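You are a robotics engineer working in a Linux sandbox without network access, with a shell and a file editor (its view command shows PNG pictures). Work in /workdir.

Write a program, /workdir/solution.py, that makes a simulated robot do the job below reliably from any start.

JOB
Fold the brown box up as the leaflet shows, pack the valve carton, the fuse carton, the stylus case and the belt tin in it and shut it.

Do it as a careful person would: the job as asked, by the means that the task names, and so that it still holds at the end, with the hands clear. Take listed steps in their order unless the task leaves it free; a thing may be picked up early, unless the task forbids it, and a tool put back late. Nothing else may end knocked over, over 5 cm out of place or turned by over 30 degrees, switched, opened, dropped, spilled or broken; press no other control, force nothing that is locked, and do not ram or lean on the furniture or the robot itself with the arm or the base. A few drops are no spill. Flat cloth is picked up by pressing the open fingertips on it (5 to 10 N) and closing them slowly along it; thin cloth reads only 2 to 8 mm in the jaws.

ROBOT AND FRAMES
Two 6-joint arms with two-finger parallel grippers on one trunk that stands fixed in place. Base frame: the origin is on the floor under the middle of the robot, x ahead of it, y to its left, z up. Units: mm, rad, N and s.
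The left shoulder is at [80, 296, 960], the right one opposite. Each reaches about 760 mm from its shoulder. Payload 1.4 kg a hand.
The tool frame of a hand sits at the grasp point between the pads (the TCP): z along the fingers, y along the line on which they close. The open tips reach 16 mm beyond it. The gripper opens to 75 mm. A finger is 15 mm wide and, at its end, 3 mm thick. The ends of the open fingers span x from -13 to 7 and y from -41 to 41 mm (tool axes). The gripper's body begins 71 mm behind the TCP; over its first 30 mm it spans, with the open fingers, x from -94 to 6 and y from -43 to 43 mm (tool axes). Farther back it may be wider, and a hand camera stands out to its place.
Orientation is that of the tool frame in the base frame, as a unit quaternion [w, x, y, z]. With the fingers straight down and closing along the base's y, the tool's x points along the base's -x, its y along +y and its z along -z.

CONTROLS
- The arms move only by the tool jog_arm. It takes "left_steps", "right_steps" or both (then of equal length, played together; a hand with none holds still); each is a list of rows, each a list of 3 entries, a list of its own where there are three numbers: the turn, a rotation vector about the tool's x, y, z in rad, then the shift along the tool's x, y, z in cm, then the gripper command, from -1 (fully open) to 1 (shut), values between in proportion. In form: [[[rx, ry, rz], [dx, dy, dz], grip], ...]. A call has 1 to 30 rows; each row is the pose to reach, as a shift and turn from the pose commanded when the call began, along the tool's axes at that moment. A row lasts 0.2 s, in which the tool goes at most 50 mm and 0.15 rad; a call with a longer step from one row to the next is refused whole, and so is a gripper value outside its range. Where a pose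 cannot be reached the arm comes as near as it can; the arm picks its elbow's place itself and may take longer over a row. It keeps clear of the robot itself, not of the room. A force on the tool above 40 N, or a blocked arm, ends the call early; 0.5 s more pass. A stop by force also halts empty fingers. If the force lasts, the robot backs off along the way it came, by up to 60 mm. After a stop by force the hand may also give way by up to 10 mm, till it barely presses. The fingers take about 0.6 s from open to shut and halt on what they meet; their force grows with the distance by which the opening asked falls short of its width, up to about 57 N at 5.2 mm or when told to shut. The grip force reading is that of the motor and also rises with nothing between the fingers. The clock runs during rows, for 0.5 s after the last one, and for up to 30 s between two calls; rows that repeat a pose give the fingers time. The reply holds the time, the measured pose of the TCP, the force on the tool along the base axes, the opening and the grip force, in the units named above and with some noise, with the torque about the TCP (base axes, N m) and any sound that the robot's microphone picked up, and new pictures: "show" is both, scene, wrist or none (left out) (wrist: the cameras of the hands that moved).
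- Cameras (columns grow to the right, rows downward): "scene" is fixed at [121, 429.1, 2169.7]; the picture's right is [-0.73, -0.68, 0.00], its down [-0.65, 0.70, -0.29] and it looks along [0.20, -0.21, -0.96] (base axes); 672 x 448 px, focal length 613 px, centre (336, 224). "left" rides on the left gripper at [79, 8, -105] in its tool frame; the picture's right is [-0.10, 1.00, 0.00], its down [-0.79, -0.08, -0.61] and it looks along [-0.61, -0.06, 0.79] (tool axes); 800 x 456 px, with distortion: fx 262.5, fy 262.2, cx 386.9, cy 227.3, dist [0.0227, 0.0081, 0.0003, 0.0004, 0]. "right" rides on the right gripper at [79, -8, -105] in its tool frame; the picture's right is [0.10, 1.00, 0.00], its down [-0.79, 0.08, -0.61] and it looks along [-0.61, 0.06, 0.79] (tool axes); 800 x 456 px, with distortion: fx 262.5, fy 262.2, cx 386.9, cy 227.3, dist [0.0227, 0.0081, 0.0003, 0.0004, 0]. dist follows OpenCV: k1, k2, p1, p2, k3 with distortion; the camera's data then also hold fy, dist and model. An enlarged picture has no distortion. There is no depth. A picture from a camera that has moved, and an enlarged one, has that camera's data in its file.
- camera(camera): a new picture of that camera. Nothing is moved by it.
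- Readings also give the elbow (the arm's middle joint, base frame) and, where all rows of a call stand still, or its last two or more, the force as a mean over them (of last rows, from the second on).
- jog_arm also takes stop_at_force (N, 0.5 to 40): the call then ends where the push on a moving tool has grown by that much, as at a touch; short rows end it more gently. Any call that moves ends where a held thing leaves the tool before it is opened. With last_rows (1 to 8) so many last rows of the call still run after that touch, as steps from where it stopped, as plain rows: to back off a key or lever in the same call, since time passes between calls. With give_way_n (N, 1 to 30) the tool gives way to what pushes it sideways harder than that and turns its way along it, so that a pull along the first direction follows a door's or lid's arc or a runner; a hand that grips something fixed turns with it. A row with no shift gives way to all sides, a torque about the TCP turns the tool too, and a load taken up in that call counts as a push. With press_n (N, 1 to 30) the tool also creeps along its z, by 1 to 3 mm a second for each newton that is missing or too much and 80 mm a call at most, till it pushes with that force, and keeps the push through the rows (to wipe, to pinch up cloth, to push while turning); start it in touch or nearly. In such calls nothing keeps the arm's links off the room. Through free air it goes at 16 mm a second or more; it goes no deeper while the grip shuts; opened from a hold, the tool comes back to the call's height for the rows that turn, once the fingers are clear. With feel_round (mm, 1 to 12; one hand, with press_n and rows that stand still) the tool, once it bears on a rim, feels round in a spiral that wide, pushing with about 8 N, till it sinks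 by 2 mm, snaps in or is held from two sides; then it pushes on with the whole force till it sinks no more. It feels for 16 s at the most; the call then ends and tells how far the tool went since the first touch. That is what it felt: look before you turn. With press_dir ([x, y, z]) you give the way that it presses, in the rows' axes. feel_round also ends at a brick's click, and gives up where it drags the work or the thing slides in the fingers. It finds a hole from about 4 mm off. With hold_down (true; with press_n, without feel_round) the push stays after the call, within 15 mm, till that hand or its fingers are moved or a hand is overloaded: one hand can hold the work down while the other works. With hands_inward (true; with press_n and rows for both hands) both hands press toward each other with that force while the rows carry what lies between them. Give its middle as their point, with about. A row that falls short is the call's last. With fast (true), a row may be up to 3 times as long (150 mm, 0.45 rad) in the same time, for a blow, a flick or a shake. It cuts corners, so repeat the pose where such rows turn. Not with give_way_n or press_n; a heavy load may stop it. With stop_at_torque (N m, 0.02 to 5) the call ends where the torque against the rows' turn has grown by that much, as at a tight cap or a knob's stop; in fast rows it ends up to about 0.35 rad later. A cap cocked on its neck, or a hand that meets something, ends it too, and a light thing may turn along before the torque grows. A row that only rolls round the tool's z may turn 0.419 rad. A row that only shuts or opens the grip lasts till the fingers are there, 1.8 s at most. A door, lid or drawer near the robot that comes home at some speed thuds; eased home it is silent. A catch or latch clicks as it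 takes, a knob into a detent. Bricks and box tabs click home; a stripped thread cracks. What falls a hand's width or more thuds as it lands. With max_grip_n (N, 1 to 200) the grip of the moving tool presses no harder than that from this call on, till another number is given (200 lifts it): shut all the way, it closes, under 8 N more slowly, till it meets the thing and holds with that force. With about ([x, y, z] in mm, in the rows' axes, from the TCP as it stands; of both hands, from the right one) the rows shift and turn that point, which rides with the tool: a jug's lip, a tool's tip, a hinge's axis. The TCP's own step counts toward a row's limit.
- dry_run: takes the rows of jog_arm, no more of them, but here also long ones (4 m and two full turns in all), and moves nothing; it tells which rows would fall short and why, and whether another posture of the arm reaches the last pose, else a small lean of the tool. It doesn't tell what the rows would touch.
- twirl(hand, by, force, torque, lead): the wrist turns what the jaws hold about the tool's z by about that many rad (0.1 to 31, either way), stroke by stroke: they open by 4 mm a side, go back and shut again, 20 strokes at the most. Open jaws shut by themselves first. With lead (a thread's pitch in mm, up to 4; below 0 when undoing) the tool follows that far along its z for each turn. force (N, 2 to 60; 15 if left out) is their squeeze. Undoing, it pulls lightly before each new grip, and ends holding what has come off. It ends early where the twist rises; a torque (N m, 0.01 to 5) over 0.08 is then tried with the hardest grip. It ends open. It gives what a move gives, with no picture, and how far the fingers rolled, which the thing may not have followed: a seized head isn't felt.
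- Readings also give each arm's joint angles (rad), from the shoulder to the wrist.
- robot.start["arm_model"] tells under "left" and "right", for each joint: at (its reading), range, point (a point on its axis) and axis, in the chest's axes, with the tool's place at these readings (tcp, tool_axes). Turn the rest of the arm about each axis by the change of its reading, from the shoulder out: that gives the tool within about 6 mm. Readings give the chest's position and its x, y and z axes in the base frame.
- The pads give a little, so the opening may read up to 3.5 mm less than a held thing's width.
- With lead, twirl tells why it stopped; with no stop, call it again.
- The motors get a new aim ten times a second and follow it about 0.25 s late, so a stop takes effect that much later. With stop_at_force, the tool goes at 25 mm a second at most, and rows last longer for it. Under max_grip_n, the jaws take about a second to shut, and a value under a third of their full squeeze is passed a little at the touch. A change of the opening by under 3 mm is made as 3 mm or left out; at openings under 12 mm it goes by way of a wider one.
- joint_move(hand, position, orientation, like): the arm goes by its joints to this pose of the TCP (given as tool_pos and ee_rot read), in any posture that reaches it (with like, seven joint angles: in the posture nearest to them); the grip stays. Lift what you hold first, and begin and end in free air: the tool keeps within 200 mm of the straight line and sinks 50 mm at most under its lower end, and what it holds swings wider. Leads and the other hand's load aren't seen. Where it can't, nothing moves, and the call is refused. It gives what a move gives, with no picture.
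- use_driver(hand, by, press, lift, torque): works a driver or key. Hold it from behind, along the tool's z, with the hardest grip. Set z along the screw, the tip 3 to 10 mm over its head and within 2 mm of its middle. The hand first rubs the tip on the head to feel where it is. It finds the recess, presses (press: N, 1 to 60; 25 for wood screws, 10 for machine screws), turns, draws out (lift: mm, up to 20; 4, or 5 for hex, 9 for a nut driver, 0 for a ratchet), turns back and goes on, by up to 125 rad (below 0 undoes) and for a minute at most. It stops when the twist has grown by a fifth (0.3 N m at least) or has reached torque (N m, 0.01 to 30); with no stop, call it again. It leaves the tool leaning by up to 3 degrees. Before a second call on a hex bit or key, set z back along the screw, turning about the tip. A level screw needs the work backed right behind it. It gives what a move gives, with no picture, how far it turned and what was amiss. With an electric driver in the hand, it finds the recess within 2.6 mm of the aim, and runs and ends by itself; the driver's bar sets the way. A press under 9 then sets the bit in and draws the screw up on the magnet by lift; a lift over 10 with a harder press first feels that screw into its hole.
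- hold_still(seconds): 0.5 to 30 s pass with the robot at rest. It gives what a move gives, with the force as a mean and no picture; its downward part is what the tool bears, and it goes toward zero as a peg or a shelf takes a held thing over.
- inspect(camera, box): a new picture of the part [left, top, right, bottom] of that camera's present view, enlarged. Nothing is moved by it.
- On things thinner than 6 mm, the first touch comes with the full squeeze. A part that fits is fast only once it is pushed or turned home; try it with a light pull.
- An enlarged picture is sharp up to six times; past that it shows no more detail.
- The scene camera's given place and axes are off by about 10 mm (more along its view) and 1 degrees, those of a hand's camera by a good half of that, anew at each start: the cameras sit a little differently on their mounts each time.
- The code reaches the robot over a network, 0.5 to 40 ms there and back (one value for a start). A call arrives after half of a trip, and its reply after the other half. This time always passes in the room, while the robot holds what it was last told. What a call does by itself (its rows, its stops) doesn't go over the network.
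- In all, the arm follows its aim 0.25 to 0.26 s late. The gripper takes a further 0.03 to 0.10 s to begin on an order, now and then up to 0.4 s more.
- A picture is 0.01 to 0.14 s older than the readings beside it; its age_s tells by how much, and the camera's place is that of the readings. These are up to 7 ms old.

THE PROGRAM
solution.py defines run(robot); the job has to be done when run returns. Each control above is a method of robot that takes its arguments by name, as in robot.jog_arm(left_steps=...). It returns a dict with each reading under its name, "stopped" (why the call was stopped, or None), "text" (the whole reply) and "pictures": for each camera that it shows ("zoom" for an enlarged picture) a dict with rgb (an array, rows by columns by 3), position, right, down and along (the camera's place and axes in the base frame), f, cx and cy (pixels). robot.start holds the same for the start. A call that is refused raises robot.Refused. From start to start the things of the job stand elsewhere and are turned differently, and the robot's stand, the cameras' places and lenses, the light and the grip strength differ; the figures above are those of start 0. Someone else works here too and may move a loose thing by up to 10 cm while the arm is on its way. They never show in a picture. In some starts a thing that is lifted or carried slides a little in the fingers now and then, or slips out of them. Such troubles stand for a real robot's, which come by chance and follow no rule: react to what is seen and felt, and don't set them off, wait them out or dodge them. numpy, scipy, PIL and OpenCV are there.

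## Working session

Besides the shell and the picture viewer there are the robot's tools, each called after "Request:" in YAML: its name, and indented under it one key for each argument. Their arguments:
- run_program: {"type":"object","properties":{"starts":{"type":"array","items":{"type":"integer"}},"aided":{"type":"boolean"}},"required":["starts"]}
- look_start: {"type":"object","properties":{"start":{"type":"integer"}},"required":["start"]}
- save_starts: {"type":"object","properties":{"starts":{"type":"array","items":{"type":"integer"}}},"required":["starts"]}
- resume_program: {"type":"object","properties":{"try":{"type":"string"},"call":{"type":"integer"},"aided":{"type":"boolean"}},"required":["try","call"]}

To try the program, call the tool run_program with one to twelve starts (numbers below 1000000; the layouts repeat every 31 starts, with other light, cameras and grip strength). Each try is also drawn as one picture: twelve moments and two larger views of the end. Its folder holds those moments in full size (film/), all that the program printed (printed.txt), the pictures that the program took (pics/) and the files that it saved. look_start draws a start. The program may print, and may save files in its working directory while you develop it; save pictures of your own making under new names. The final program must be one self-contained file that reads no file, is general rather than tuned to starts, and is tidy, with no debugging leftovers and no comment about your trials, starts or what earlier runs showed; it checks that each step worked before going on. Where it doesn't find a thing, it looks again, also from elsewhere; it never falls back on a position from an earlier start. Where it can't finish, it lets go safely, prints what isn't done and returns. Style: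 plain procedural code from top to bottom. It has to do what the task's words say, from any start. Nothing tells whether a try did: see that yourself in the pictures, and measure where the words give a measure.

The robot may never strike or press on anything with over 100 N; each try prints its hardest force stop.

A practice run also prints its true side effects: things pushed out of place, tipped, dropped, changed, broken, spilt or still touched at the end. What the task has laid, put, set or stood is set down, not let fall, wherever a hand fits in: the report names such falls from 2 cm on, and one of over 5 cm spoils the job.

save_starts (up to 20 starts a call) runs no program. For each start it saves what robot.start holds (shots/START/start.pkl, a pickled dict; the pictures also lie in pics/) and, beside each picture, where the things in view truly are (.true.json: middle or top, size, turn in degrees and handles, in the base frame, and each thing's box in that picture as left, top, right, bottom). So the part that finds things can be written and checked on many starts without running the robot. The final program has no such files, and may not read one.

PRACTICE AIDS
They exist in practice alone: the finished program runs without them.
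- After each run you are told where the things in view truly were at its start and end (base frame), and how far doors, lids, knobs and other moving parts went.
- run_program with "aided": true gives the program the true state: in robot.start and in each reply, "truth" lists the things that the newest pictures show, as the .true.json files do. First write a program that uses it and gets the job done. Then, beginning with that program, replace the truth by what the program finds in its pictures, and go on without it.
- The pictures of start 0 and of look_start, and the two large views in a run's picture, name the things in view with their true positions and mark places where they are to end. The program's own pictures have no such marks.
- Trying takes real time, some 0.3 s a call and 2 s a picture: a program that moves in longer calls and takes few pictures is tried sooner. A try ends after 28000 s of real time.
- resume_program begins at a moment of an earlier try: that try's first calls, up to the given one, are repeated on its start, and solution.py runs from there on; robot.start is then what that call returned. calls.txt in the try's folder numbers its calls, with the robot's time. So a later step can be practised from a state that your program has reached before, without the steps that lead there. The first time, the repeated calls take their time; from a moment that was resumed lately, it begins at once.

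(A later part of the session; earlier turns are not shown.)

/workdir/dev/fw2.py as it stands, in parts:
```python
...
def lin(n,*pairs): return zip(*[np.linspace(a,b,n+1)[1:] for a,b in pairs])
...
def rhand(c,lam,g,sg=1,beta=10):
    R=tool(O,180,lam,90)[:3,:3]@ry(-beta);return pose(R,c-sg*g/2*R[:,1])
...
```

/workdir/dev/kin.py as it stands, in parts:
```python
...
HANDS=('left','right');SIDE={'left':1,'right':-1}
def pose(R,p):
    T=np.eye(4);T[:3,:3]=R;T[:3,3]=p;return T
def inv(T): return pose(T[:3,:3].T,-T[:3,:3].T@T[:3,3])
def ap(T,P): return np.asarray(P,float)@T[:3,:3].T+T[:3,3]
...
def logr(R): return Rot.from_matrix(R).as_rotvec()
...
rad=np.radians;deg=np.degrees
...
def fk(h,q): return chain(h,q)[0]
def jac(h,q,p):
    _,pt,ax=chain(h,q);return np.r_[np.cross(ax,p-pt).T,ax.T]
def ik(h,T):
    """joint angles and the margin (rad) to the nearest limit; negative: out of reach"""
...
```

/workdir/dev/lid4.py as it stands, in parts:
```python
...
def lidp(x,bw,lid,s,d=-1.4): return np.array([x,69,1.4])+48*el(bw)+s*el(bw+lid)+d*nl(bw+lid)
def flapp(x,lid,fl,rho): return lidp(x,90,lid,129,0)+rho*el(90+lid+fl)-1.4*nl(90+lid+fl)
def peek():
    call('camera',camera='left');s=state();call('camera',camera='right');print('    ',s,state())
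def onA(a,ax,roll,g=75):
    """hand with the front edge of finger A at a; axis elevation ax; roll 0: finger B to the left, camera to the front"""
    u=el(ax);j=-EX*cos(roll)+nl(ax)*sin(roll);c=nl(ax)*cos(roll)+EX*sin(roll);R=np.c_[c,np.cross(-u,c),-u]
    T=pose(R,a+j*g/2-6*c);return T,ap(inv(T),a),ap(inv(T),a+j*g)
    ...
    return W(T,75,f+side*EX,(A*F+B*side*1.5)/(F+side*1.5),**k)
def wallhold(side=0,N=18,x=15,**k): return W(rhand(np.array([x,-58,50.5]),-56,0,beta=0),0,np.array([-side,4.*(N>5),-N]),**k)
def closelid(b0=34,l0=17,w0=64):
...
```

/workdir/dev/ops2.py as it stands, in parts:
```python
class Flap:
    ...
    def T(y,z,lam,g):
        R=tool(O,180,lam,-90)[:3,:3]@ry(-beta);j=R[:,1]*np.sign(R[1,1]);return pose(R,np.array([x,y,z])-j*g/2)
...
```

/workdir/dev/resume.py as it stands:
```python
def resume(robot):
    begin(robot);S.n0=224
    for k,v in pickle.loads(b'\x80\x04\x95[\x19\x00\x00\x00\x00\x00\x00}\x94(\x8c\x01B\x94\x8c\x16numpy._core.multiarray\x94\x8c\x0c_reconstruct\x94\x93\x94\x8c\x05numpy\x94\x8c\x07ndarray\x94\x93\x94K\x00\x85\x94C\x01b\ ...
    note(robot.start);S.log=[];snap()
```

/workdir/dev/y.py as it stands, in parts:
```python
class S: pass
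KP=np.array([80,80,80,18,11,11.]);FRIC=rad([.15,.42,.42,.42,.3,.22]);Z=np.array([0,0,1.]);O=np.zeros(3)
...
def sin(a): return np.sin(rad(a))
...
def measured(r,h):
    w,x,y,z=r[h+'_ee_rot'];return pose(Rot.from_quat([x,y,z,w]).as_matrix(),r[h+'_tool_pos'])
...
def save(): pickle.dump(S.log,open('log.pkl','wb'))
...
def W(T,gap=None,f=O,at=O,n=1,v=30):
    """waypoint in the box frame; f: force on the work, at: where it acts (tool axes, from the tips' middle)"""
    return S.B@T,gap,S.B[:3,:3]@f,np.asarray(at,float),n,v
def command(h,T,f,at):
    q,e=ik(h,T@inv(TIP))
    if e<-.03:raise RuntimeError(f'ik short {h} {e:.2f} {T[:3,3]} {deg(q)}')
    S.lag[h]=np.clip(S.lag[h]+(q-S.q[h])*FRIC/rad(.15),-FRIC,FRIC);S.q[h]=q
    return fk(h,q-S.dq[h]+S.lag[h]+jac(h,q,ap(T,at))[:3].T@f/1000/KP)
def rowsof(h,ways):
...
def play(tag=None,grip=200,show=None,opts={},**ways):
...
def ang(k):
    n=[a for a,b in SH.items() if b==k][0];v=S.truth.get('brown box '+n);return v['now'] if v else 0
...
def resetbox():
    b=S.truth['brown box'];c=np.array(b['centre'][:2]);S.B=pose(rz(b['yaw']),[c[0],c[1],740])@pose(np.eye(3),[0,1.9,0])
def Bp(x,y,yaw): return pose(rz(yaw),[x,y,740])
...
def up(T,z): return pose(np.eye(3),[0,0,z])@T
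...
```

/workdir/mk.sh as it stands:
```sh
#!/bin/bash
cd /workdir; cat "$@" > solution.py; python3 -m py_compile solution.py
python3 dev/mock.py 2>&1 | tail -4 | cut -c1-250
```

Request:
resume_program:
  try: "059_start2"
  call: 224
  aided: true

```text
start 2: the program ran to its end; ended at 516 s after 19 calls; force stops 0; side effects: spares box lid is still touched; picture: runs/060_start2/film.png
truly, at the start (base frame, mm): brown box middle [432.0, 160.0, 741.0], turned 8.0 degrees; valve carton middle [302.0, -117.0, 762.0], turned -84.0 degrees; brown box inside top [432.0, 162.0, 743.0], turned 8.0 degrees; fuse carton middle [371.0, -142.0, 762.0], turned -99.0 degrees; stylus case middle [442.0, -107.0, 760.0], turned -78.0 degrees; belt tin middle [516.0, -137.0, 759.0], turned -90.0 degrees; brown box left side middle [313.0, 143.0, 741.0], turned to 0.0 degrees (shut 90.0, open 0.0); brown box left front ear middle [327.0, 49.0, 741.0], turned to -0.0 degrees (shut 90.0, open 0.0); brown box left back ear middle [300.0, 235.0, 741.0], turned to 0.0 degrees (shut 90.0, open 0.0); brown box front wall middle [446.0, 68.0, 741.0], turned to -0.0 degrees (shut 90.0, open 0.0); brown box wall top middle [449.0, 40.0, 741.0], turned to -0.0 degrees (shut 90.0, open 0.0); brown box back wall middle [419.0, 252.0, 741.0], turned to -0.0 degrees (shut 90.0, open 0.0); brown box inner wall middle [453.0, 14.0, 741.0], turned to -0.0 degrees (shut 90.0, open 0.0); brown box left lid wing middle [298.0, 327.0, 741.0], turned to 0.0 degrees (shut 90.0, open 0.0); putty tin middle [520.0, -375.0, 757.0], turned -100.0 degrees; brown box lid middle [407.0, 339.0, 741.0], turned to -0.0 degrees (shut 90.0, open 0.0)
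truly, at the end (base frame, mm): brown box middle [416.0, 73.0, 741.0], turned -37.0 degrees; brown box inside top [417.0, 75.0, 743.0], turned -37.0 degrees; fuse carton middle [371.0, -142.0, 762.0], turned -99.0 degrees; stylus case middle [442.0, -107.0, 760.0], turned -78.0 degrees; belt tin middle [516.0, -137.0, 759.0], turned -90.0 degrees; brown box left lid wing middle [354.0, 156.0, 842.0], turned to 64.5 degrees (shut 90.0, open 0.0); brown box wall top middle [377.0, 21.0, 790.0], turned to 88.6 degrees (shut 90.0, open 0.0); brown box inner wall middle [379.0, 24.0, 766.0], turned to 90.5 degrees (shut 90.0, open 0.0); brown box front wall middle [375.0, 18.0, 766.0], turned to 89.4 degrees (shut 90.0, open 0.0); brown box left front ear middle [323.0, 62.0, 766.0], turned to 89.6 degrees (shut 90.0, open 0.0); brown box left side middle [339.0, 132.0, 766.0], turned to 89.2 degrees (shut 90.0, open 0.0); brown box left back ear middle [401.0, 168.0, 766.0], turned to 89.2 degrees (shut 90.0, open 0.0); brown box lid middle [443.0, 109.0, 847.0], turned to 31.9 degrees (shut 90.0, open 0.0); brown box back wall middle [459.0, 130.0, 766.0], turned to 85.0 degrees (shut 90.0, open 0.0); brown box lid flap middle [414.0, 70.0, 906.0], turned to 55.8 degrees (shut 90.0, open 0.0); brown box right side middle [494.0, 15.0, 766.0], turned to 89.2 degrees (shut 90.0, open 0.0)
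truly, parts that move: brown box left side turns from 90 (shut) to 0 (open) degrees: 0 at the start, 0 to 91 on the way, 89.2 at the end; brown box left front ear turns from 90 (shut) to 0 (open) degrees: -0 at the start, -0 to 90 on the way, 89.6 at the end; brown box left back ear turns from 90 (shut) to 0 (open) degrees: 0 at the start, 0 to 89.4 on the way, 89.2 at the end; brown box front wall turns from 90 (shut) to 0 (open) degrees: -0 at the start, -0 to 90.6 on the way, 89.4 at the end; brown box wall top turns from 90 (shut) to 0 (open) degrees: -0 at the start, -0 to 88.6 on the way, 88.6 at the end; brown box back wall turns from 90 (shut) to 0 (open) degrees: -0 at the start, -0.5 to 86 on the way, 85 at the end; brown box inner wall turns from 90 (shut) to 0 (open) degrees: -0 at the start, -0 to 99.3 on the way, 90.5 at the end; brown box left lid wing turns from 90 (shut) to 0 (open) degrees: 0 at the start, 0 to 125.4 on the way, 64.5 at the end
#228 hold R d[-0.5 -2.3 -6.9] F[-1 -3 15] g0.0/38  LS89 RS89 LB84 RB84 FW91 WT83 IW96 LID17 LW64 FL55 box410,140,741,y-35,t0
#229 raise L d[-2.4 -5.4 -2.3] F[3 3 1] g74.7/0  LB89 WT85 IW94 LID34 RW85
      
#232 roll L d[-2.9 -6.7 -2.4] F[0 1 2] g75.1/0  LF90
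      
  stopped: stopped in row 10 (right hand): the arm was blocked (hand on something outside); the commanded pose is now the measured one
#235 wing L d[0. 0. 0.] F[0 0 0] g75.1/0 R d[0. 0. 0.] F[1 0 0] g0.0/38  LB87 RB87 WT86 IW93 BW58 LID24 LW67 box390,74,742,y-27,t0
      
#238 down L d[37.7 -5.4 11.7] F[0 1 3] g75.1/0  LB89 BW78 LID36 LW86 box417,74,741,y-38,t0
      
  stopped: stopped in row 7 (right hand): the arm was blocked (hand on something outside); the commanded pose is now the measured one
#241 loose L d[0. 0. 0.] F[0 1 0] g74.7/0 R d[0. 0. 0.] F[ 0  0 -1] g0.0/38  WT89 IW90 BW85 LID32 LW64
```

```bash
cd /workdir && ls runs/060_start2/pics runs/060_start2/film; cat runs/060_start2/calls.txt | tail -20 | cut -c1-150; P=runs/060_start2/pics; python3 dev/mont.py m 2 0.8 $(ls $P/*.png | head -6) 2>&1 | tail -1; cat dev/mont.py
```

```text
runs/060_start2/film:
00_401s.png
01_401s.png
02_423s.png
03_423s.png
04_448s.png
05_448s.png
06_474s.png
07_474s.png
08_491s.png
09_491s.png
10_516s.png
11_516s.png

runs/060_start2/pics:
277_left.json
277_left.png
277_scene.json
277_scene.png
283_left.json
283_left.png
284_right.json
284_right.png
286_left.json
286_left.png
287_right.json
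287_right.png
289_left.json
289_left.png
290_right.json
290_right.png
292_left.json
292_left.png
293_right.json
293_right.png
295_left.json
295_left.png
296_right.json
296_right.png
224 490.7 s jog_arm
225 496.3 s jog_arm
226 500.4 s jog_arm
227 502.4 s jog_arm
228 503.9 s jog_arm
229 507.3 s jog_arm
230 507.3 s camera
231 507.3 s camera
232 508.6 s jog_arm
233 508.7 s camera
234 508.7 s camera
235 511.8 s jog_arm
236 511.8 s camera
237 511.8 s camera
238 514.0 s jog_arm
239 514.0 s camera
240 514.0 s camera
241 516.5 s jog_arm
242 516.5 s camera
243 516.5 s camera

import sys,cv2,numpy as np
# mont.py out cols scale files...
out,cols,sc=sys.argv[1],int(sys.argv[2]),float(sys.argv[3]);fs=sys.argv[4:]
ims=[cv2.resize(cv2.imread(f),None,fx=sc,fy=sc,interpolation=cv2.INTER_AREA) for f in fs]
h=max(i.shape[0] for i in ims);w=max(i.shape[1] for i in ims);rows=-(-len(ims)//cols);o=np.zeros((rows*h,cols*w,3),'u1')
for k,(i,f) in enumerate(zip(ims,fs)):
    i=i.copy();cv2.putText(i,f.split('/')[-1][:-4],(4,14),0,.5,(0,255,255),1);o[k//cols*h:k//cols*h+i.shape[0],k%cols*w:k%cols*w+i.shape[1]]=i
cv2.imwrite(out,o)
```

```bash
cd /workdir && P=runs/060_start2/pics; python3 dev/mont.py pics/m.png 2 0.85 $P/286_left.png $P/287_right.png $P/289_left.png $P/290_right.png
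```

```text
(no output)
```

View /workdir/pics/m.png

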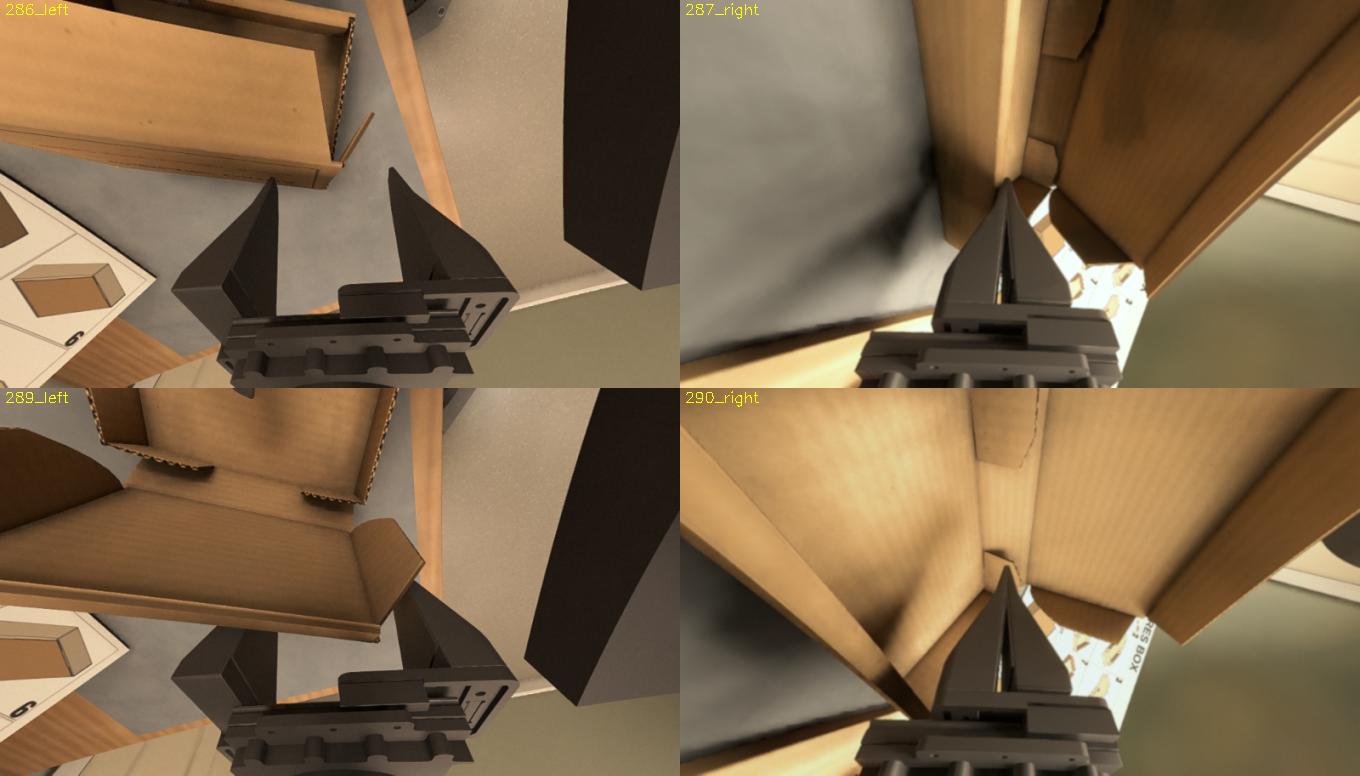

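```bash
cd /workdir && cat > /tmp/a.py <<'E'
import sys,glob
exec(open('/workdir/dev/kin.py').read());exec(open('/workdir/dev/y.py').read())
best=[]
for f in sorted(glob.glob('runs/*/log.pkl')):
    try:L=pickle.load(open(f,'rb'))
    except Exception as e:continue
    for i,e in enumerate(L):
        if not isinstance(e,dict) or 'cmd' not in e or 'r' not in e:continue
        r=e['r']
        if r.get('stopped') and 'blocked' in r['stopped'] and (i==0 or L[i-1]['r']['time']!=r['time']):print(f,i,r['stopped'][:90])
        for h in HANDS:
            M=measured(r,h);C=e['cmd'][h];best.append((np.linalg.norm(M[:3,3]-C[:3,3]),deg(np.linalg.norm(logr(M[:3,:3].T@C[:3,:3]))),f[5:8],i,h,r.get('stopped')))
best.sort(key=lambda b:-b[0]);seen=set()
for b in best:
    if (b[2],b[4]) in seen:continue
    seen.add((b[2],b[4]));print(round(b[0]),round(b[1],1),b[2:5])
    if len(seen)>14:break
L=pickle.load(open('runs/060_start2/log.pkl','rb'));print(L[11]['r']['text'][:1500])
E
python3 /tmp/a.py
```

```text
runs/038_start2/log.pkl 25 stopped in row 2 (left hand): the arm was blocked; the commanded pose is now the measured 
runs/060_start2/log.pkl 11 stopped in row 10 (right hand): the arm was blocked (hand on something outside); the comma
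runs/060_start2/log.pkl 17 stopped in row 7 (right hand): the arm was blocked (hand on something outside); the comman
127 28.6 ('038', 24, 'left')
111 20.5 ('041', 36, 'left')
110 18.1 ('040', 20, 'right')
107 19.0 ('049', 3, 'right')
105 18.0 ('053', 4, 'right')
104 15.4 ('035', 2, 'right')
102 19.5 ('025', 30, 'left')
102 18.5 ('060', 8, 'right')
100 16.3 ('054', 6, 'right')
97 17.3 ('055', 4, 'right')
95 16.2 ('042', 37, 'left')
94 19.0 ('046', 9, 'left')
93 17.3 ('048', 27, 'left')
92 17.1 ('035', 34, 'left')
87 16.6 ('026', 30, 'left')
time: 511.8
left_tool_pos: [372.8, 193.6, 871.2]
left_ee_rot: [-0.059, -0.626, 0.777, -0.017]
left_contact_force: [0.0, 0.2, -0.1]
left_torque: [0.04, 0.09, -0.04]
left_finger_gap: 75.1
left_gripper_force: 0.3
left_joint angles: [0.141, 0.351, 0.0, 1.88, 0.969, 1.463, 1.496]
left_elbow: [169.9, 283.9, 1208.2]
right_tool_pos: [392.7, 78.3, 803.3]
right_ee_rot: [0.167, 0.237, 0.832, 0.473]
right_contact_force: [1.2, -0.3, -0.3]
right_torque: [0.08, -0.07, -0.01]
right_finger_gap: 0.0
right_gripper_force: 38.4
right_joint angles: [0.691, 0.747, 0.0, 2.194, -0.836, 1.342, 1.375]
right_elbow: [213.9, -173.0, 1154.1]
left joints allow a turn about the tool's z of: [3.665, -0.524]
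right joints allow a turn about the tool's z of: [0.698, -3.491]
chest position: [-0.0, -0.2, 960.0]
chest axes: [[1.0, 0.0, 0.0], [0.0, 1.0, 0.0], [0.0, 0.0, 1.0]]
stops so far: 1
stopped in row 10 (right hand): the arm was blocked (hand on something outside); the commanded pose is now the measured one
```

```bash
cd /workdir && cat > /tmp/a.py <<'E'
import sys,glob
for f in 'kin y ops2 fw2'.split(): exec(open(f'/workdir/dev/{f}.py').read())
exec(open('/workdir/dev/lid4.py').read())
best=[]
for f in sorted(glob.glob('runs/*/log.pkl')):
    try:L=pickle.load(open(f,'rb'))
    except Exception as e:continue
    for i,e in enumerate(L):
        if not isinstance(e,dict) or 'cmd' not in e or 'r' not in e:continue
        r=e['r']
        for h in HANDS:
            q=np.array(r[h+'_joint angles'])[J];d=deg(ik(h,e['cmd'][h])[0]-q);best.append((abs(d).max(),d,f[5:8],i,h,np.linalg.norm(measured(r,h)[:3,3]-e['cmd'][h][:3,3])))
best.sort(key=lambda b:-b[0]);seen=set()
for b in best:
    if (b[2],b[4]) in seen:continue
    seen.add((b[2],b[4]));print(b[1:5],round(b[5]))
    if len(seen)>7:break
L=pickle.load(open('runs/060_start2/log.pkl','rb'));e=L[8];S.B=e['B'];S.q=e['q'];S.lag=e['lag'];S.dq={'right':rad([0.86,-0.22,1.08,-1.14,1.19,3.48])};r=e['r'];q=np.array(r['right_joint angles'])[J]
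for sd in (0,2.5,4.9):
    w=wallhold(sd);C=command('right',w[0],w[2],w[3]);print(sd,deg(ik('right',C)[0]-q),np.linalg.norm(C[:3,3]-measured(r,'right')[:3,3]))
E
python3 /tmp/a.py
```

```text
(array([-1.5,  7.3,  4.2,  1.4, 26.6, -7.9]), '038', 24, 'left') 127
(array([ 1.4,  6.9,  3.6,  2.2, 16.3, -5.3]), '046', 9, 'left') 94
(array([  0.5,   2.8,  -0.1, -13.3,  -1.8,   2.8]), '041', 16, 'left') 60
(array([ 1.3,  5.8,  3.2,  2.5, 13.3, -3.9]), '044', 29, 'left') 81
(array([ -0.8,   4.7,   1.5, -12.9,   2.8,  -2.2]), '024', 30, 'left') 63
(array([ -0.7,   4.4,   1.9, -12.4,   2.7,  -2. ]), '022', 20, 'left') 59
(array([-1.2,  4.2,  2.1, -1.1, 12.3, -3.3]), '029', 10, 'left') 67
(array([ 0.2,  4.6,  2. , 11.7,  4.2, -2.5]), '060', 5, 'right') 102
0 [ 0.2  4.6  2.  11.7  4.2 -2.5] 102.03124297821982
2.5 [ 1.1  4.6  2.2 12.   1.9 -2.5] 104.63283832965197
4.9 [ 2.   4.7  2.3 12.3 -0.4 -2.5] 108.86596207672665
```

```bash
cd /workdir
python3 - <<'E'
s=open('dev/y.py').read()
s=s.replace("    return fk(h,q-S.dq[h]+S.lag[h]+jac(h,q,ap(T,at))[:3].T@f/1000/KP)","    d=jac(h,q,ap(T,at))[:3].T@f/1000/KP;d*=min(1,92/(1e-6+np.linalg.norm(jac(h,q,ap(T,[0,0,-16]))[:3]@d)))\n    return fk(h,q-S.dq[h]+S.lag[h]+d)")
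open('dev/y.py','w').write(s)
s=open('dev/lid4.py').read()
s=s.replace("N=18,x=15","N=15,x=15").replace("4.*(N>5)","3.*(N>5)")
open('dev/lid4.py','w').write(s)
E
./mk.sh dev/kin.py dev/y.py dev/ops2.py dev/fw2.py dev/resume.py dev/lid4.py
```

```text
mock ok 9 calls 96 rows
```

Request:
resume_program:
  try: "059_start2"
  call: 224
  aided: true

```text
start 2: the program ran to its end; ended at 515 s after 19 calls; force stops 0; side effects: spares box lid is still touched; spares box roll is still touched; picture: runs/061_start2/film.png
truly, at the start (base frame, mm): brown box middle [432.0, 160.0, 741.0], turned 8.0 degrees; valve carton middle [302.0, -117.0, 762.0], turned -84.0 degrees; brown box inside top [432.0, 162.0, 743.0], turned 8.0 degrees; fuse carton middle [371.0, -142.0, 762.0], turned -99.0 degrees; stylus case middle [442.0, -107.0, 760.0], turned -78.0 degrees; belt tin middle [516.0, -137.0, 759.0], turned -90.0 degrees; brown box left side middle [313.0, 143.0, 741.0], turned to 0.0 degrees (shut 90.0, open 0.0); brown box left front ear middle [327.0, 49.0, 741.0], turned to -0.0 degrees (shut 90.0, open 0.0); brown box left back ear middle [300.0, 235.0, 741.0], turned to 0.0 degrees (shut 90.0, open 0.0); brown box front wall middle [446.0, 68.0, 741.0], turned to -0.0 degrees (shut 90.0, open 0.0); brown box wall top middle [449.0, 40.0, 741.0], turned to -0.0 degrees (shut 90.0, open 0.0); brown box back wall middle [419.0, 252.0, 741.0], turned to -0.0 degrees (shut 90.0, open 0.0); brown box inner wall middle [453.0, 14.0, 741.0], turned to -0.0 degrees (shut 90.0, open 0.0); brown box left lid wing middle [298.0, 327.0, 741.0], turned to 0.0 degrees (shut 90.0, open 0.0); putty tin middle [520.0, -375.0, 757.0], turned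 -100.0 degrees; brown box lid middle [407.0, 339.0, 741.0], turned to -0.0 degrees (shut 90.0, open 0.0)
truly, at the end (base frame, mm): brown box middle [425.0, 143.0, 753.0], turned -43.0 degrees; brown box inside top [426.0, 144.0, 755.0], turned -43.0 degrees; fuse carton middle [371.0, -142.0, 762.0], turned -99.0 degrees; stylus case middle [442.0, -107.0, 760.0], turned -78.0 degrees; belt tin middle [516.0, -137.0, 759.0], turned -90.0 degrees; brown box wall top middle [375.0, 89.0, 790.0], turned to 82.7 degrees (shut 90.0, open 0.0); brown box left lid wing middle [350.0, 199.0, 818.0], turned to 86.8 degrees (shut 90.0, open 0.0); brown box inner wall middle [380.0, 94.0, 767.0], turned to 96.3 degrees (shut 90.0, open 0.0); brown box front wall middle [376.0, 89.0, 765.0], turned to 89.4 degrees (shut 90.0, open 0.0); brown box lid flap middle [372.0, 86.0, 848.0], turned to 48.2 degrees (shut 90.0, open 0.0); brown box lid middle [425.0, 142.0, 834.0], turned to 59.3 degrees (shut 90.0, open 0.0); brown box left side middle [351.0, 205.0, 777.0], turned to 88.9 degrees (shut 90.0, open 0.0); brown box left back ear middle [415.0, 235.0, 788.0], turned to 90.1 degrees (shut 90.0, open 0.0); brown box right lid wing middle [487.0, 73.0, 818.0], turned to 86.8 degrees (shut 90.0, open 0.0); brown box right side middle [493.0, 74.0, 777.0], turned to 88.9 degrees (shut 90.0, open 0.0); brown box back wall middle [468.0, 190.0, 788.0], turned to 90.5 degrees (shut 90.0, open 0.0)
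truly, parts that move: brown box left side turns from 90 (shut) to 0 (open) degrees: 0 at the start, 0 to 88.9 on the way, 88.9 at the end; brown box left front ear turns from 90 (shut) to 0 (open) degrees: -0 at the start, -0 to 89.9 on the way, 89.6 at the end; brown box left back ear turns from 90 (shut) to 0 (open) degrees: 0 at the start, 0 to 90.1 on the way, 90.1 at the end; brown box front wall turns from 90 (shut) to 0 (open) degrees: -0 at the start, -0 to 90.4 on the way, 89.4 at the end; brown box wall top turns from 90 (shut) to 0 (open) degrees: -0 at the start, -0 to 82.7 on the way, 82.7 at the end; brown box back wall turns from 90 (shut) to 0 (open) degrees: -0 at the start, -0 to 90.5 on the way, 90.5 at the end; brown box inner wall turns from 90 (shut) to 0 (open) degrees: -0 at the start, -0 to 97.8 on the way, 96.3 at the end; brown box left lid wing turns from 90 (shut) to 0 (open) degrees: 0 at the start, 0 to 93.5 on the way, 86.8 at the end
#228 hold R d[-0.2 -1.2 -5.6] F[ 0  0 10] g0.0/38  LS89 RS89 LB84 RB84 FW90 WT82 IW97 LID17 LW64 FL55 box410,140,741,y-35,t0
#229 raise L d[-2.5 -4.6 -2.5] F[2 3 2] g74.7/0  LB89 LID34 RW85
      
#232 roll L d[-2.5 -6.7 -2.8] F[0 1 1] g75.1/0  LF90
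      
#235 wing L d[ 6.1 -3.7  1.7] F[-8  1 -1] g75.1/0 R d[-3.4  0.5 -5.8] F[ 4 -2 10] g0.0/38  LW94 box425,143,753,y-43,t10
      
#238 down L d[4.3 6.6 3.8] F[-2  3  3] g75.1/0  LID59 LW91 RW87 FL50
      
#241 loose L d[7.1 4.  3. ] F[-1  1  2] g75.1/1 R d[ 0.1  0.9 -5.9] F[ 1 -1 10] g0.0/38  LW87 FL48
```

```bash
cd /workdir && python3 - <<'E'
s=open('dev/lid4.py').read().split('def run(')[0]
s+='''def keeper(x,lid,s,ax,roll,g,N,H=0,**k):
    T,A,B=onA(lidp(x-6*sin(-roll),90,lid,s),ax,roll,g);return W(T,g,np.array([0,-H,-N]),(A*N+B*H)/(N+H+1e-6),**k)
def backer(x,lid,N,H,s=50,**k):
    a=lidp(x,90,lid,s);d=np.array([x,71.5,38])-a;return keeper(x,lid,s,90+deg(np.arctan2(d[2],d[1])),-90,np.linalg.norm(d),N,H,**k)
def poker(x,lid,fl,F,off=O,rho=28,**k):
    p=flapp(x,lid,fl,rho);r=np.array([x,69,49.4])-p;return W(rhand(p+off,-48,0,beta=0),0,F*r/np.linalg.norm(r)-.5*Z*(F>0),**k)
def tuck(x=-20):
    T=inv(S.B)@S.aim['right'][0]
    play('free',left=[keeper(-32,56,74,108,12,75,4.5,1,n=4)],right=[W(T,n=4),W(pose(np.eye(3),[0,-70,5])@T,v=15)]);peek();resetbox()
    play('turn',left=[keeper(xx,58,s,ax,r,75,N,1) for xx,s,ax,r,N in lin(12,(-32,x),(74,56),(108,88),(12,-90),(4.5,6))]);peek();resetbox()
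    play('back',left=[keeper(x,58,52,56,-90,70,6.5,0,n=4),backer(x,58,6.5,1,n=4)]);peek();resetbox()
    play(right=[poker(x,58,52,0,np.array([0,-35,0])),poker(x,58,52,0,np.array([0,-8,8]),n=2)])
    for P in ([(58,55,2),(58,65,3.5),(59,75,5)],[(60,85,6.5),(61,95,8),(62,105,9),(63,112,9.5),(63,112,9.5)],[(67,111,9.5),(71,109,9.5),(75,107,9),(78,105,9),(78,105,9)]):
        play('tuck',left=[backer(x,l,6,F*.9,n=2) for l,_,F in P],right=[poker(x,l,fl,F,n=2) for l,fl,F in P]);peek()
def run(robot):
    resume(robot)
    try: tuck()
    finally: save()
'''
open('dev/lid4.py','w').write(s)
E
python3 dev/res.py 061_start2 243 224; ./mk.sh dev/kin.py dev/y.py dev/ops2.py dev/fw2.py dev/resume.py dev/lid4.py
```

```text
mock ok 7 calls 73 rows
```

Request:
resume_program:
  try: "061_start2"
  call: 243
  aided: true

```text
start 2: the program ran to its end; ended at 535 s after 19 calls; force stops 0; side effects: spares box lid is still touched; spares box flap is still touched; picture: runs/062_start2/film.png
truly, at the start (base frame, mm): brown box middle [432.0, 160.0, 741.0], turned 8.0 degrees; valve carton middle [302.0, -117.0, 762.0], turned -84.0 degrees; brown box inside top [432.0, 162.0, 743.0], turned 8.0 degrees; fuse carton middle [371.0, -142.0, 762.0], turned -99.0 degrees; stylus case middle [442.0, -107.0, 760.0], turned -78.0 degrees; belt tin middle [516.0, -137.0, 759.0], turned -90.0 degrees; brown box left side middle [313.0, 143.0, 741.0], turned to 0.0 degrees (shut 90.0, open 0.0); brown box left front ear middle [327.0, 49.0, 741.0], turned to -0.0 degrees (shut 90.0, open 0.0); brown box left back ear middle [300.0, 235.0, 741.0], turned to 0.0 degrees (shut 90.0, open 0.0); brown box front wall middle [446.0, 68.0, 741.0], turned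 to -0.0 degrees (shut 90.0, open 0.0); brown box wall top middle [449.0, 40.0, 741.0], turned to -0.0 degrees (shut 90.0, open 0.0); brown box back wall middle [419.0, 252.0, 741.0], turned to -0.0 degrees (shut 90.0, open 0.0); brown box inner wall middle [453.0, 14.0, 741.0], turned to -0.0 degrees (shut 90.0, open 0.0); brown box left lid wing middle [298.0, 327.0, 741.0], turned to 0.0 degrees (shut 90.0, open 0.0); putty tin middle [520.0, -375.0, 757.0], turned -100.0 degrees; brown box lid middle [407.0, 339.0, 741.0], turned to -0.0 degrees (shut 90.0, open 0.0)
truly, at the end (base frame, mm): brown box middle [324.0, -12.0, 741.0], turned 8.0 degrees; valve carton middle [297.0, -161.0, 762.0], turned -76.0 degrees; brown box inside top [324.0, -11.0, 743.0], turned 8.0 degrees; fuse carton middle [370.0, -176.0, 762.0], turned -91.0 degrees; stylus case middle [435.0, -134.0, 760.0], turned -70.0 degrees; belt tin middle [513.0, -152.0, 759.0], turned -81.0 degrees; brown box back wall middle [314.0, 56.0, 766.0], turned to 90.6 degrees (shut 90.0, open 0.0); brown box wall top middle [333.0, -78.0, 790.0], turned to 82.7 degrees (shut 90.0, open 0.0); brown box lid middle [321.0, 13.0, 837.0], turned to 41.5 degrees (shut 90.0, open 0.0); brown box inner wall middle [333.0, -74.0, 767.0], turned to 96.3 degrees (shut 90.0, open 0.0); brown box lid flap middle [329.0, -48.0, 878.0], turned to 66.7 degrees (shut 90.0, open 0.0); brown box front wall middle [334.0, -81.0, 766.0], turned to 89.4 degrees (shut 90.0, open 0.0); brown box right back ear middle [384.0, 63.0, 766.0], turned to 90.1 degrees (shut 90.0, open 0.0); brown box left back ear middle [246.0, 43.0, 766.0], turned to 90.1 degrees (shut 90.0, open 0.0); brown box left lid wing middle [223.0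, -15.0, 829.0], turned to 63.4 degrees (shut 90.0, open 0.0); brown box right lid wing middle [415.0, 11.0, 827.0], turned to 84.9 degrees (shut 90.0, open 0.0)
truly, parts that move: brown box left side turns from 90 (shut) to 0 (open) degrees: 0 at the start, 0 to 88.9 on the way, 88.8 at the end; brown box left front ear turns from 90 (shut) to 0 (open) degrees: -0 at the start, -0 to 89.9 on the way, 89.6 at the end; brown box left back ear turns from 90 (shut) to 0 (open) degrees: 0 at the start, 0 to 90.1 on the way, 90.1 at the end; brown box front wall turns from 90 (shut) to 0 (open) degrees: -0 at the start, -0 to 90.4 on the way, 89.4 at the end; brown box wall top turns from 90 (shut) to 0 (open) degrees: -0 at the start, -0 to 82.7 on the way, 82.7 at the end; brown box back wall turns from 90 (shut) to 0 (open) degrees: -0 at the start, -0 to 90.6 on the way, 90.6 at the end; brown box inner wall turns from 90 (shut) to 0 (open) degrees: -0 at the start, -0 to 97.8 on the way, 96.3 at the end; brown box left lid wing turns from 90 (shut) to 0 (open) degrees: 0 at the start, 0 to 93.5 on the way, 63.4 at the end
#244 free L d[-9.1 -4.9 -9.1] F[-1  0  1] g74.7/0 R d[-0.6 -1.6 -0.4] F[ 0  3 -3] g0.0/39  LS89 LF90 LB88 FW89 WT83 IW96 BW65 LID37 LW65 FL48 box380,69,741,y-20,t0
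      
#247 turn L d[ -6.7   1.9 -10.9] F[-5  1  0] g74.7/0  RB89 BW81 LID42 box354,34,742,y-3,t1
      
#250 back L d[  8.4  16.4 -13.3] F[0 5 5] g58.8/0  LB90 BW90 FL43 box345,21,741,y1,t0
      
#254 tuck L d[ -0.8   7.7 -10.2] F[-1  5  1] g58.8/0 R d[-4.4  4.5 -2. ] F[0 0 0] g0.0/39  box328,1,742,y6,t1
      
#257 tuck L d[-5.3 -0.9 -4.9] F[0 5 0] g58.5/0 R d[-6.4 11.4  3.7] F[ 0 -1  1] g0.0/39  LID37 RW85 FL46 box325,-10,743,y8,t1
      
#260 tuck L d[-6.8 -1.1  4. ] F[0 8 6] g55.1/0 R d[-6.5 15.2 12.8] F[-1 -2  1] g0.0/39  LID42 FL67 box324,-12,741,y8,t0
```

```bash
cd /workdir && python3 - <<'E'
s=open('dev/lid4.py').read()
a=s.index("    T=inv(S.B)@S.aim['right'][0]\n    play('free'");b=s.index("    play(right=[poker(x,58,52,0,np.array([0,-35,0]))")
s=s[:a]+'''    S.B=Bp(420,138,-43)
    play('settle',left=[keeper(-32,60,62,105,12,75,7,0,n=6)],right=[wallhold(N=6,n=6)]);peek();resetbox()
    play('turn',left=[keeper(xx,60,s,ax,r,75,N,0) for xx,s,ax,r,N in lin(12,(-32,x),(62,52),(105,88),(12,-90),(7,7))],right=[wallhold(N=10,n=4)]);peek();resetbox()
    play('back',left=[keeper(x,60,50,56,-90,70,7,0,n=4),backer(x,60,7,0,n=4)]);peek();resetbox()
    T=inv(S.B)@S.aim['right'][0];play('unload',right=[W(T,n=4),W(up(T,7),n=2)]);peek()
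    play('free',right=[W(pose(np.eye(3),[0,-50,10])@T,v=15)]);peek();resetbox()
    if ang('LID')<50:return
'''+s[b:].replace("(58,55,2),(58,65,3.5),(59,75,5)","(60,55,2),(60,65,3.5),(60,75,5)").replace("poker(x,58,52","poker(x,60,50")
open('dev/lid4.py','w').write(s)
E
./mk.sh dev/kin.py dev/y.py dev/ops2.py dev/fw2.py dev/resume.py dev/lid4.py
```

```text
  File "/workdir/solution.py", line 76, in command
    if e<-.03:raise RuntimeError(f'ik short {h} {e:.2f} {T[:3,3]} {deg(q)}')
              ^^^^^^^^^^^^^^^^^^^^^^^^^^^^^^^^^^^^^^^^^^^^^^^^^^^^^^^^^^^^^^
RuntimeError: ik short left -0.05 [442.1 191.  796.2] [  7.2  70.6  41.   90.9  61.9 -41.5]
```

Request:
resume_program:
  try: "061_start2"
  call: 243
  aided: true

```text
start 2: the program crashed; ended at 522 s after 6 calls; force stops 0; side effects: spares box lid is still touched; spares box roll is still touched; spares box flap is still touched; picture: runs/063_start2/film.png
truly, at the start (base frame, mm): brown box middle [432.0, 160.0, 741.0], turned 8.0 degrees; valve carton middle [302.0, -117.0, 762.0], turned -84.0 degrees; brown box inside top [432.0, 162.0, 743.0], turned 8.0 degrees; fuse carton middle [371.0, -142.0, 762.0], turned -99.0 degrees; stylus case middle [442.0, -107.0, 760.0], turned -78.0 degrees; belt tin middle [516.0, -137.0, 759.0], turned -90.0 degrees; brown box left side middle [313.0, 143.0, 741.0], turned to 0.0 degrees (shut 90.0, open 0.0); brown box left front ear middle [327.0, 49.0, 741.0], turned to -0.0 degrees (shut 90.0, open 0.0); brown box left back ear middle [300.0, 235.0, 741.0], turned to 0.0 degrees (shut 90.0, open 0.0); brown box front wall middle [446.0, 68.0, 741.0], turned to -0.0 degrees (shut 90.0, open 0.0); brown box wall top middle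 [449.0, 40.0, 741.0], turned to -0.0 degrees (shut 90.0, open 0.0); brown box back wall middle [419.0, 252.0, 741.0], turned to -0.0 degrees (shut 90.0, open 0.0); brown box inner wall middle [453.0, 14.0, 741.0], turned to -0.0 degrees (shut 90.0, open 0.0); brown box left lid wing middle [298.0, 327.0, 741.0], turned to 0.0 degrees (shut 90.0, open 0.0); putty tin middle [520.0, -375.0, 757.0], turned -100.0 degrees; brown box lid middle [407.0, 339.0, 741.0], turned to -0.0 degrees (shut 90.0, open 0.0)
truly, at the end (base frame, mm): brown box middle [419.0, 137.0, 741.0], turned -41.0 degrees; valve carton middle [302.0, -117.0, 762.0], turned -84.0 degrees; fuse carton middle [371.0, -142.0, 762.0], turned -99.0 degrees; stylus case middle [442.0, -107.0, 760.0], turned -78.0 degrees; belt tin middle [516.0, -137.0, 759.0], turned -90.0 degrees; brown box wall top middle [375.0, 87.0, 790.0], turned to 82.9 degrees (shut 90.0, open 0.0); brown box lid flap middle [375.0, 87.0, 833.0], turned to 44.4 degrees (shut 90.0, open 0.0); brown box inner wall middle [378.0, 90.0, 767.0], turned to 96.2 degrees (shut 90.0, open 0.0); brown box front wall middle [373.0, 84.0, 766.0], turned to 89.4 degrees (shut 90.0, open 0.0); brown box lid middle [426.0, 145.0, 815.0], turned to 67.9 degrees (shut 90.0, open 0.0); brown box back wall middle [465.0, 189.0, 766.0], turned to 88.9 degrees (shut 90.0, open 0.0); brown box left back ear middle [409.0, 232.0, 766.0], turned to 89.5 degrees (shut 90.0, open 0.0); brown box left front ear middle [324.0, 132.0, 766.0], turned to 89.6 degrees (shut 90.0, open 0.0); brown box left lid wing middle [350.0, 199.0, 799.0], turned to 86.9 degrees (shut 90.0, open 0.0); brown box right lid wing middle [490.0, 77.0, 799.0], turned to 87.0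 degrees (shut 90.0, open 0.0); brown box right side middle [492.0, 73.0, 766.0], turned to 88.9 degrees (shut 90.0, open 0.0)
truly, parts that move: brown box left side turns from 90 (shut) to 0 (open) degrees: 0 at the start, 0 to 88.9 on the way, 88.9 at the end; brown box left front ear turns from 90 (shut) to 0 (open) degrees: -0 at the start, -0 to 89.6 on the way, 89.6 at the end; brown box left back ear turns from 90 (shut) to 0 (open) degrees: 0 at the start, 0 to 90.1 on the way, 89.5 at the end; brown box front wall turns from 90 (shut) to 0 (open) degrees: -0 at the start, -0 to 89.4 on the way, 89.4 at the end; brown box wall top turns from 90 (shut) to 0 (open) degrees: -0 at the start, -0 to 82.9 on the way, 82.9 at the end; brown box back wall turns from 90 (shut) to 0 (open) degrees: -0 at the start, -0 to 90.5 on the way, 88.9 at the end; brown box inner wall turns from 90 (shut) to 0 (open) degrees: -0 at the start, -0 to 96.3 on the way, 96.2 at the end; brown box left lid wing turns from 90 (shut) to 0 (open) degrees: 0 at the start, 0 to 87 on the way, 86.9 at the end
#244 settle L d[-7.  -2.7 -5.3] F[-2 -1  3] g75.1/0 R d[ 0.4  1.  -3.2] F[0 2 0] g0.0/39  LS89 RS89 LB90 RB90 FW89 WT83 IW96 BW89 LID67 LW87 RW87 FL44 box419,137,741,y-41,t0
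      
#247 turn L d[-7.1 -3.  -7.2] F[-2 -1  4] g74.7/0 R d[ 0.7 -1.1 -5.6] F[-2 -1  8] g0.0/38  LF90
      
Traceback (most recent call last):
  File "solution.py", line 300, in run
    try: tuck()
         ~~~~^^
  File "solution.py", line 291, in tuck
    play('back',left=[keeper(x,60,50,56,-90,70,7,0,n=4),backer(x,60,7,0,n=4)]);peek();resetbox()
    ~~~~^^^^^^^^^^^^^^^^^^^^^^^^^^^^^^^^^^^^^^^^^^^^^^^^^^^^^^^^^^^^^^^^^^^^^^
  File "solution.py", line 90, in play
    rows={h:rowsof(h,w) for h,w in ways.items()};n=max(len(r) for r in rows.values())
            ~~~~~~^^^^^
  File "solution.py", line 85, in rowsof
    D=command(h,between(T0,T,s),f0+s*(f-f0),at0+s*(at-at0));m=nsteps(C,D,45,.14)
  File "solution.py", line 76, in command
    if e<-.03:raise RuntimeError(f'ik short {h} {e:.2f} {T[:3,3]} {deg(q)}')
              ^^^^^^^^^^^^^^^^^^^^^^^^^^^^^^^^^^^^^^^^^^^^^^^^^^^^^^^^^^^^^^
RuntimeError: ik short left -0.03 [439.4 190.9 796.4] [  6.5  69.8  43.2  90.   60.3 -40.7]
```

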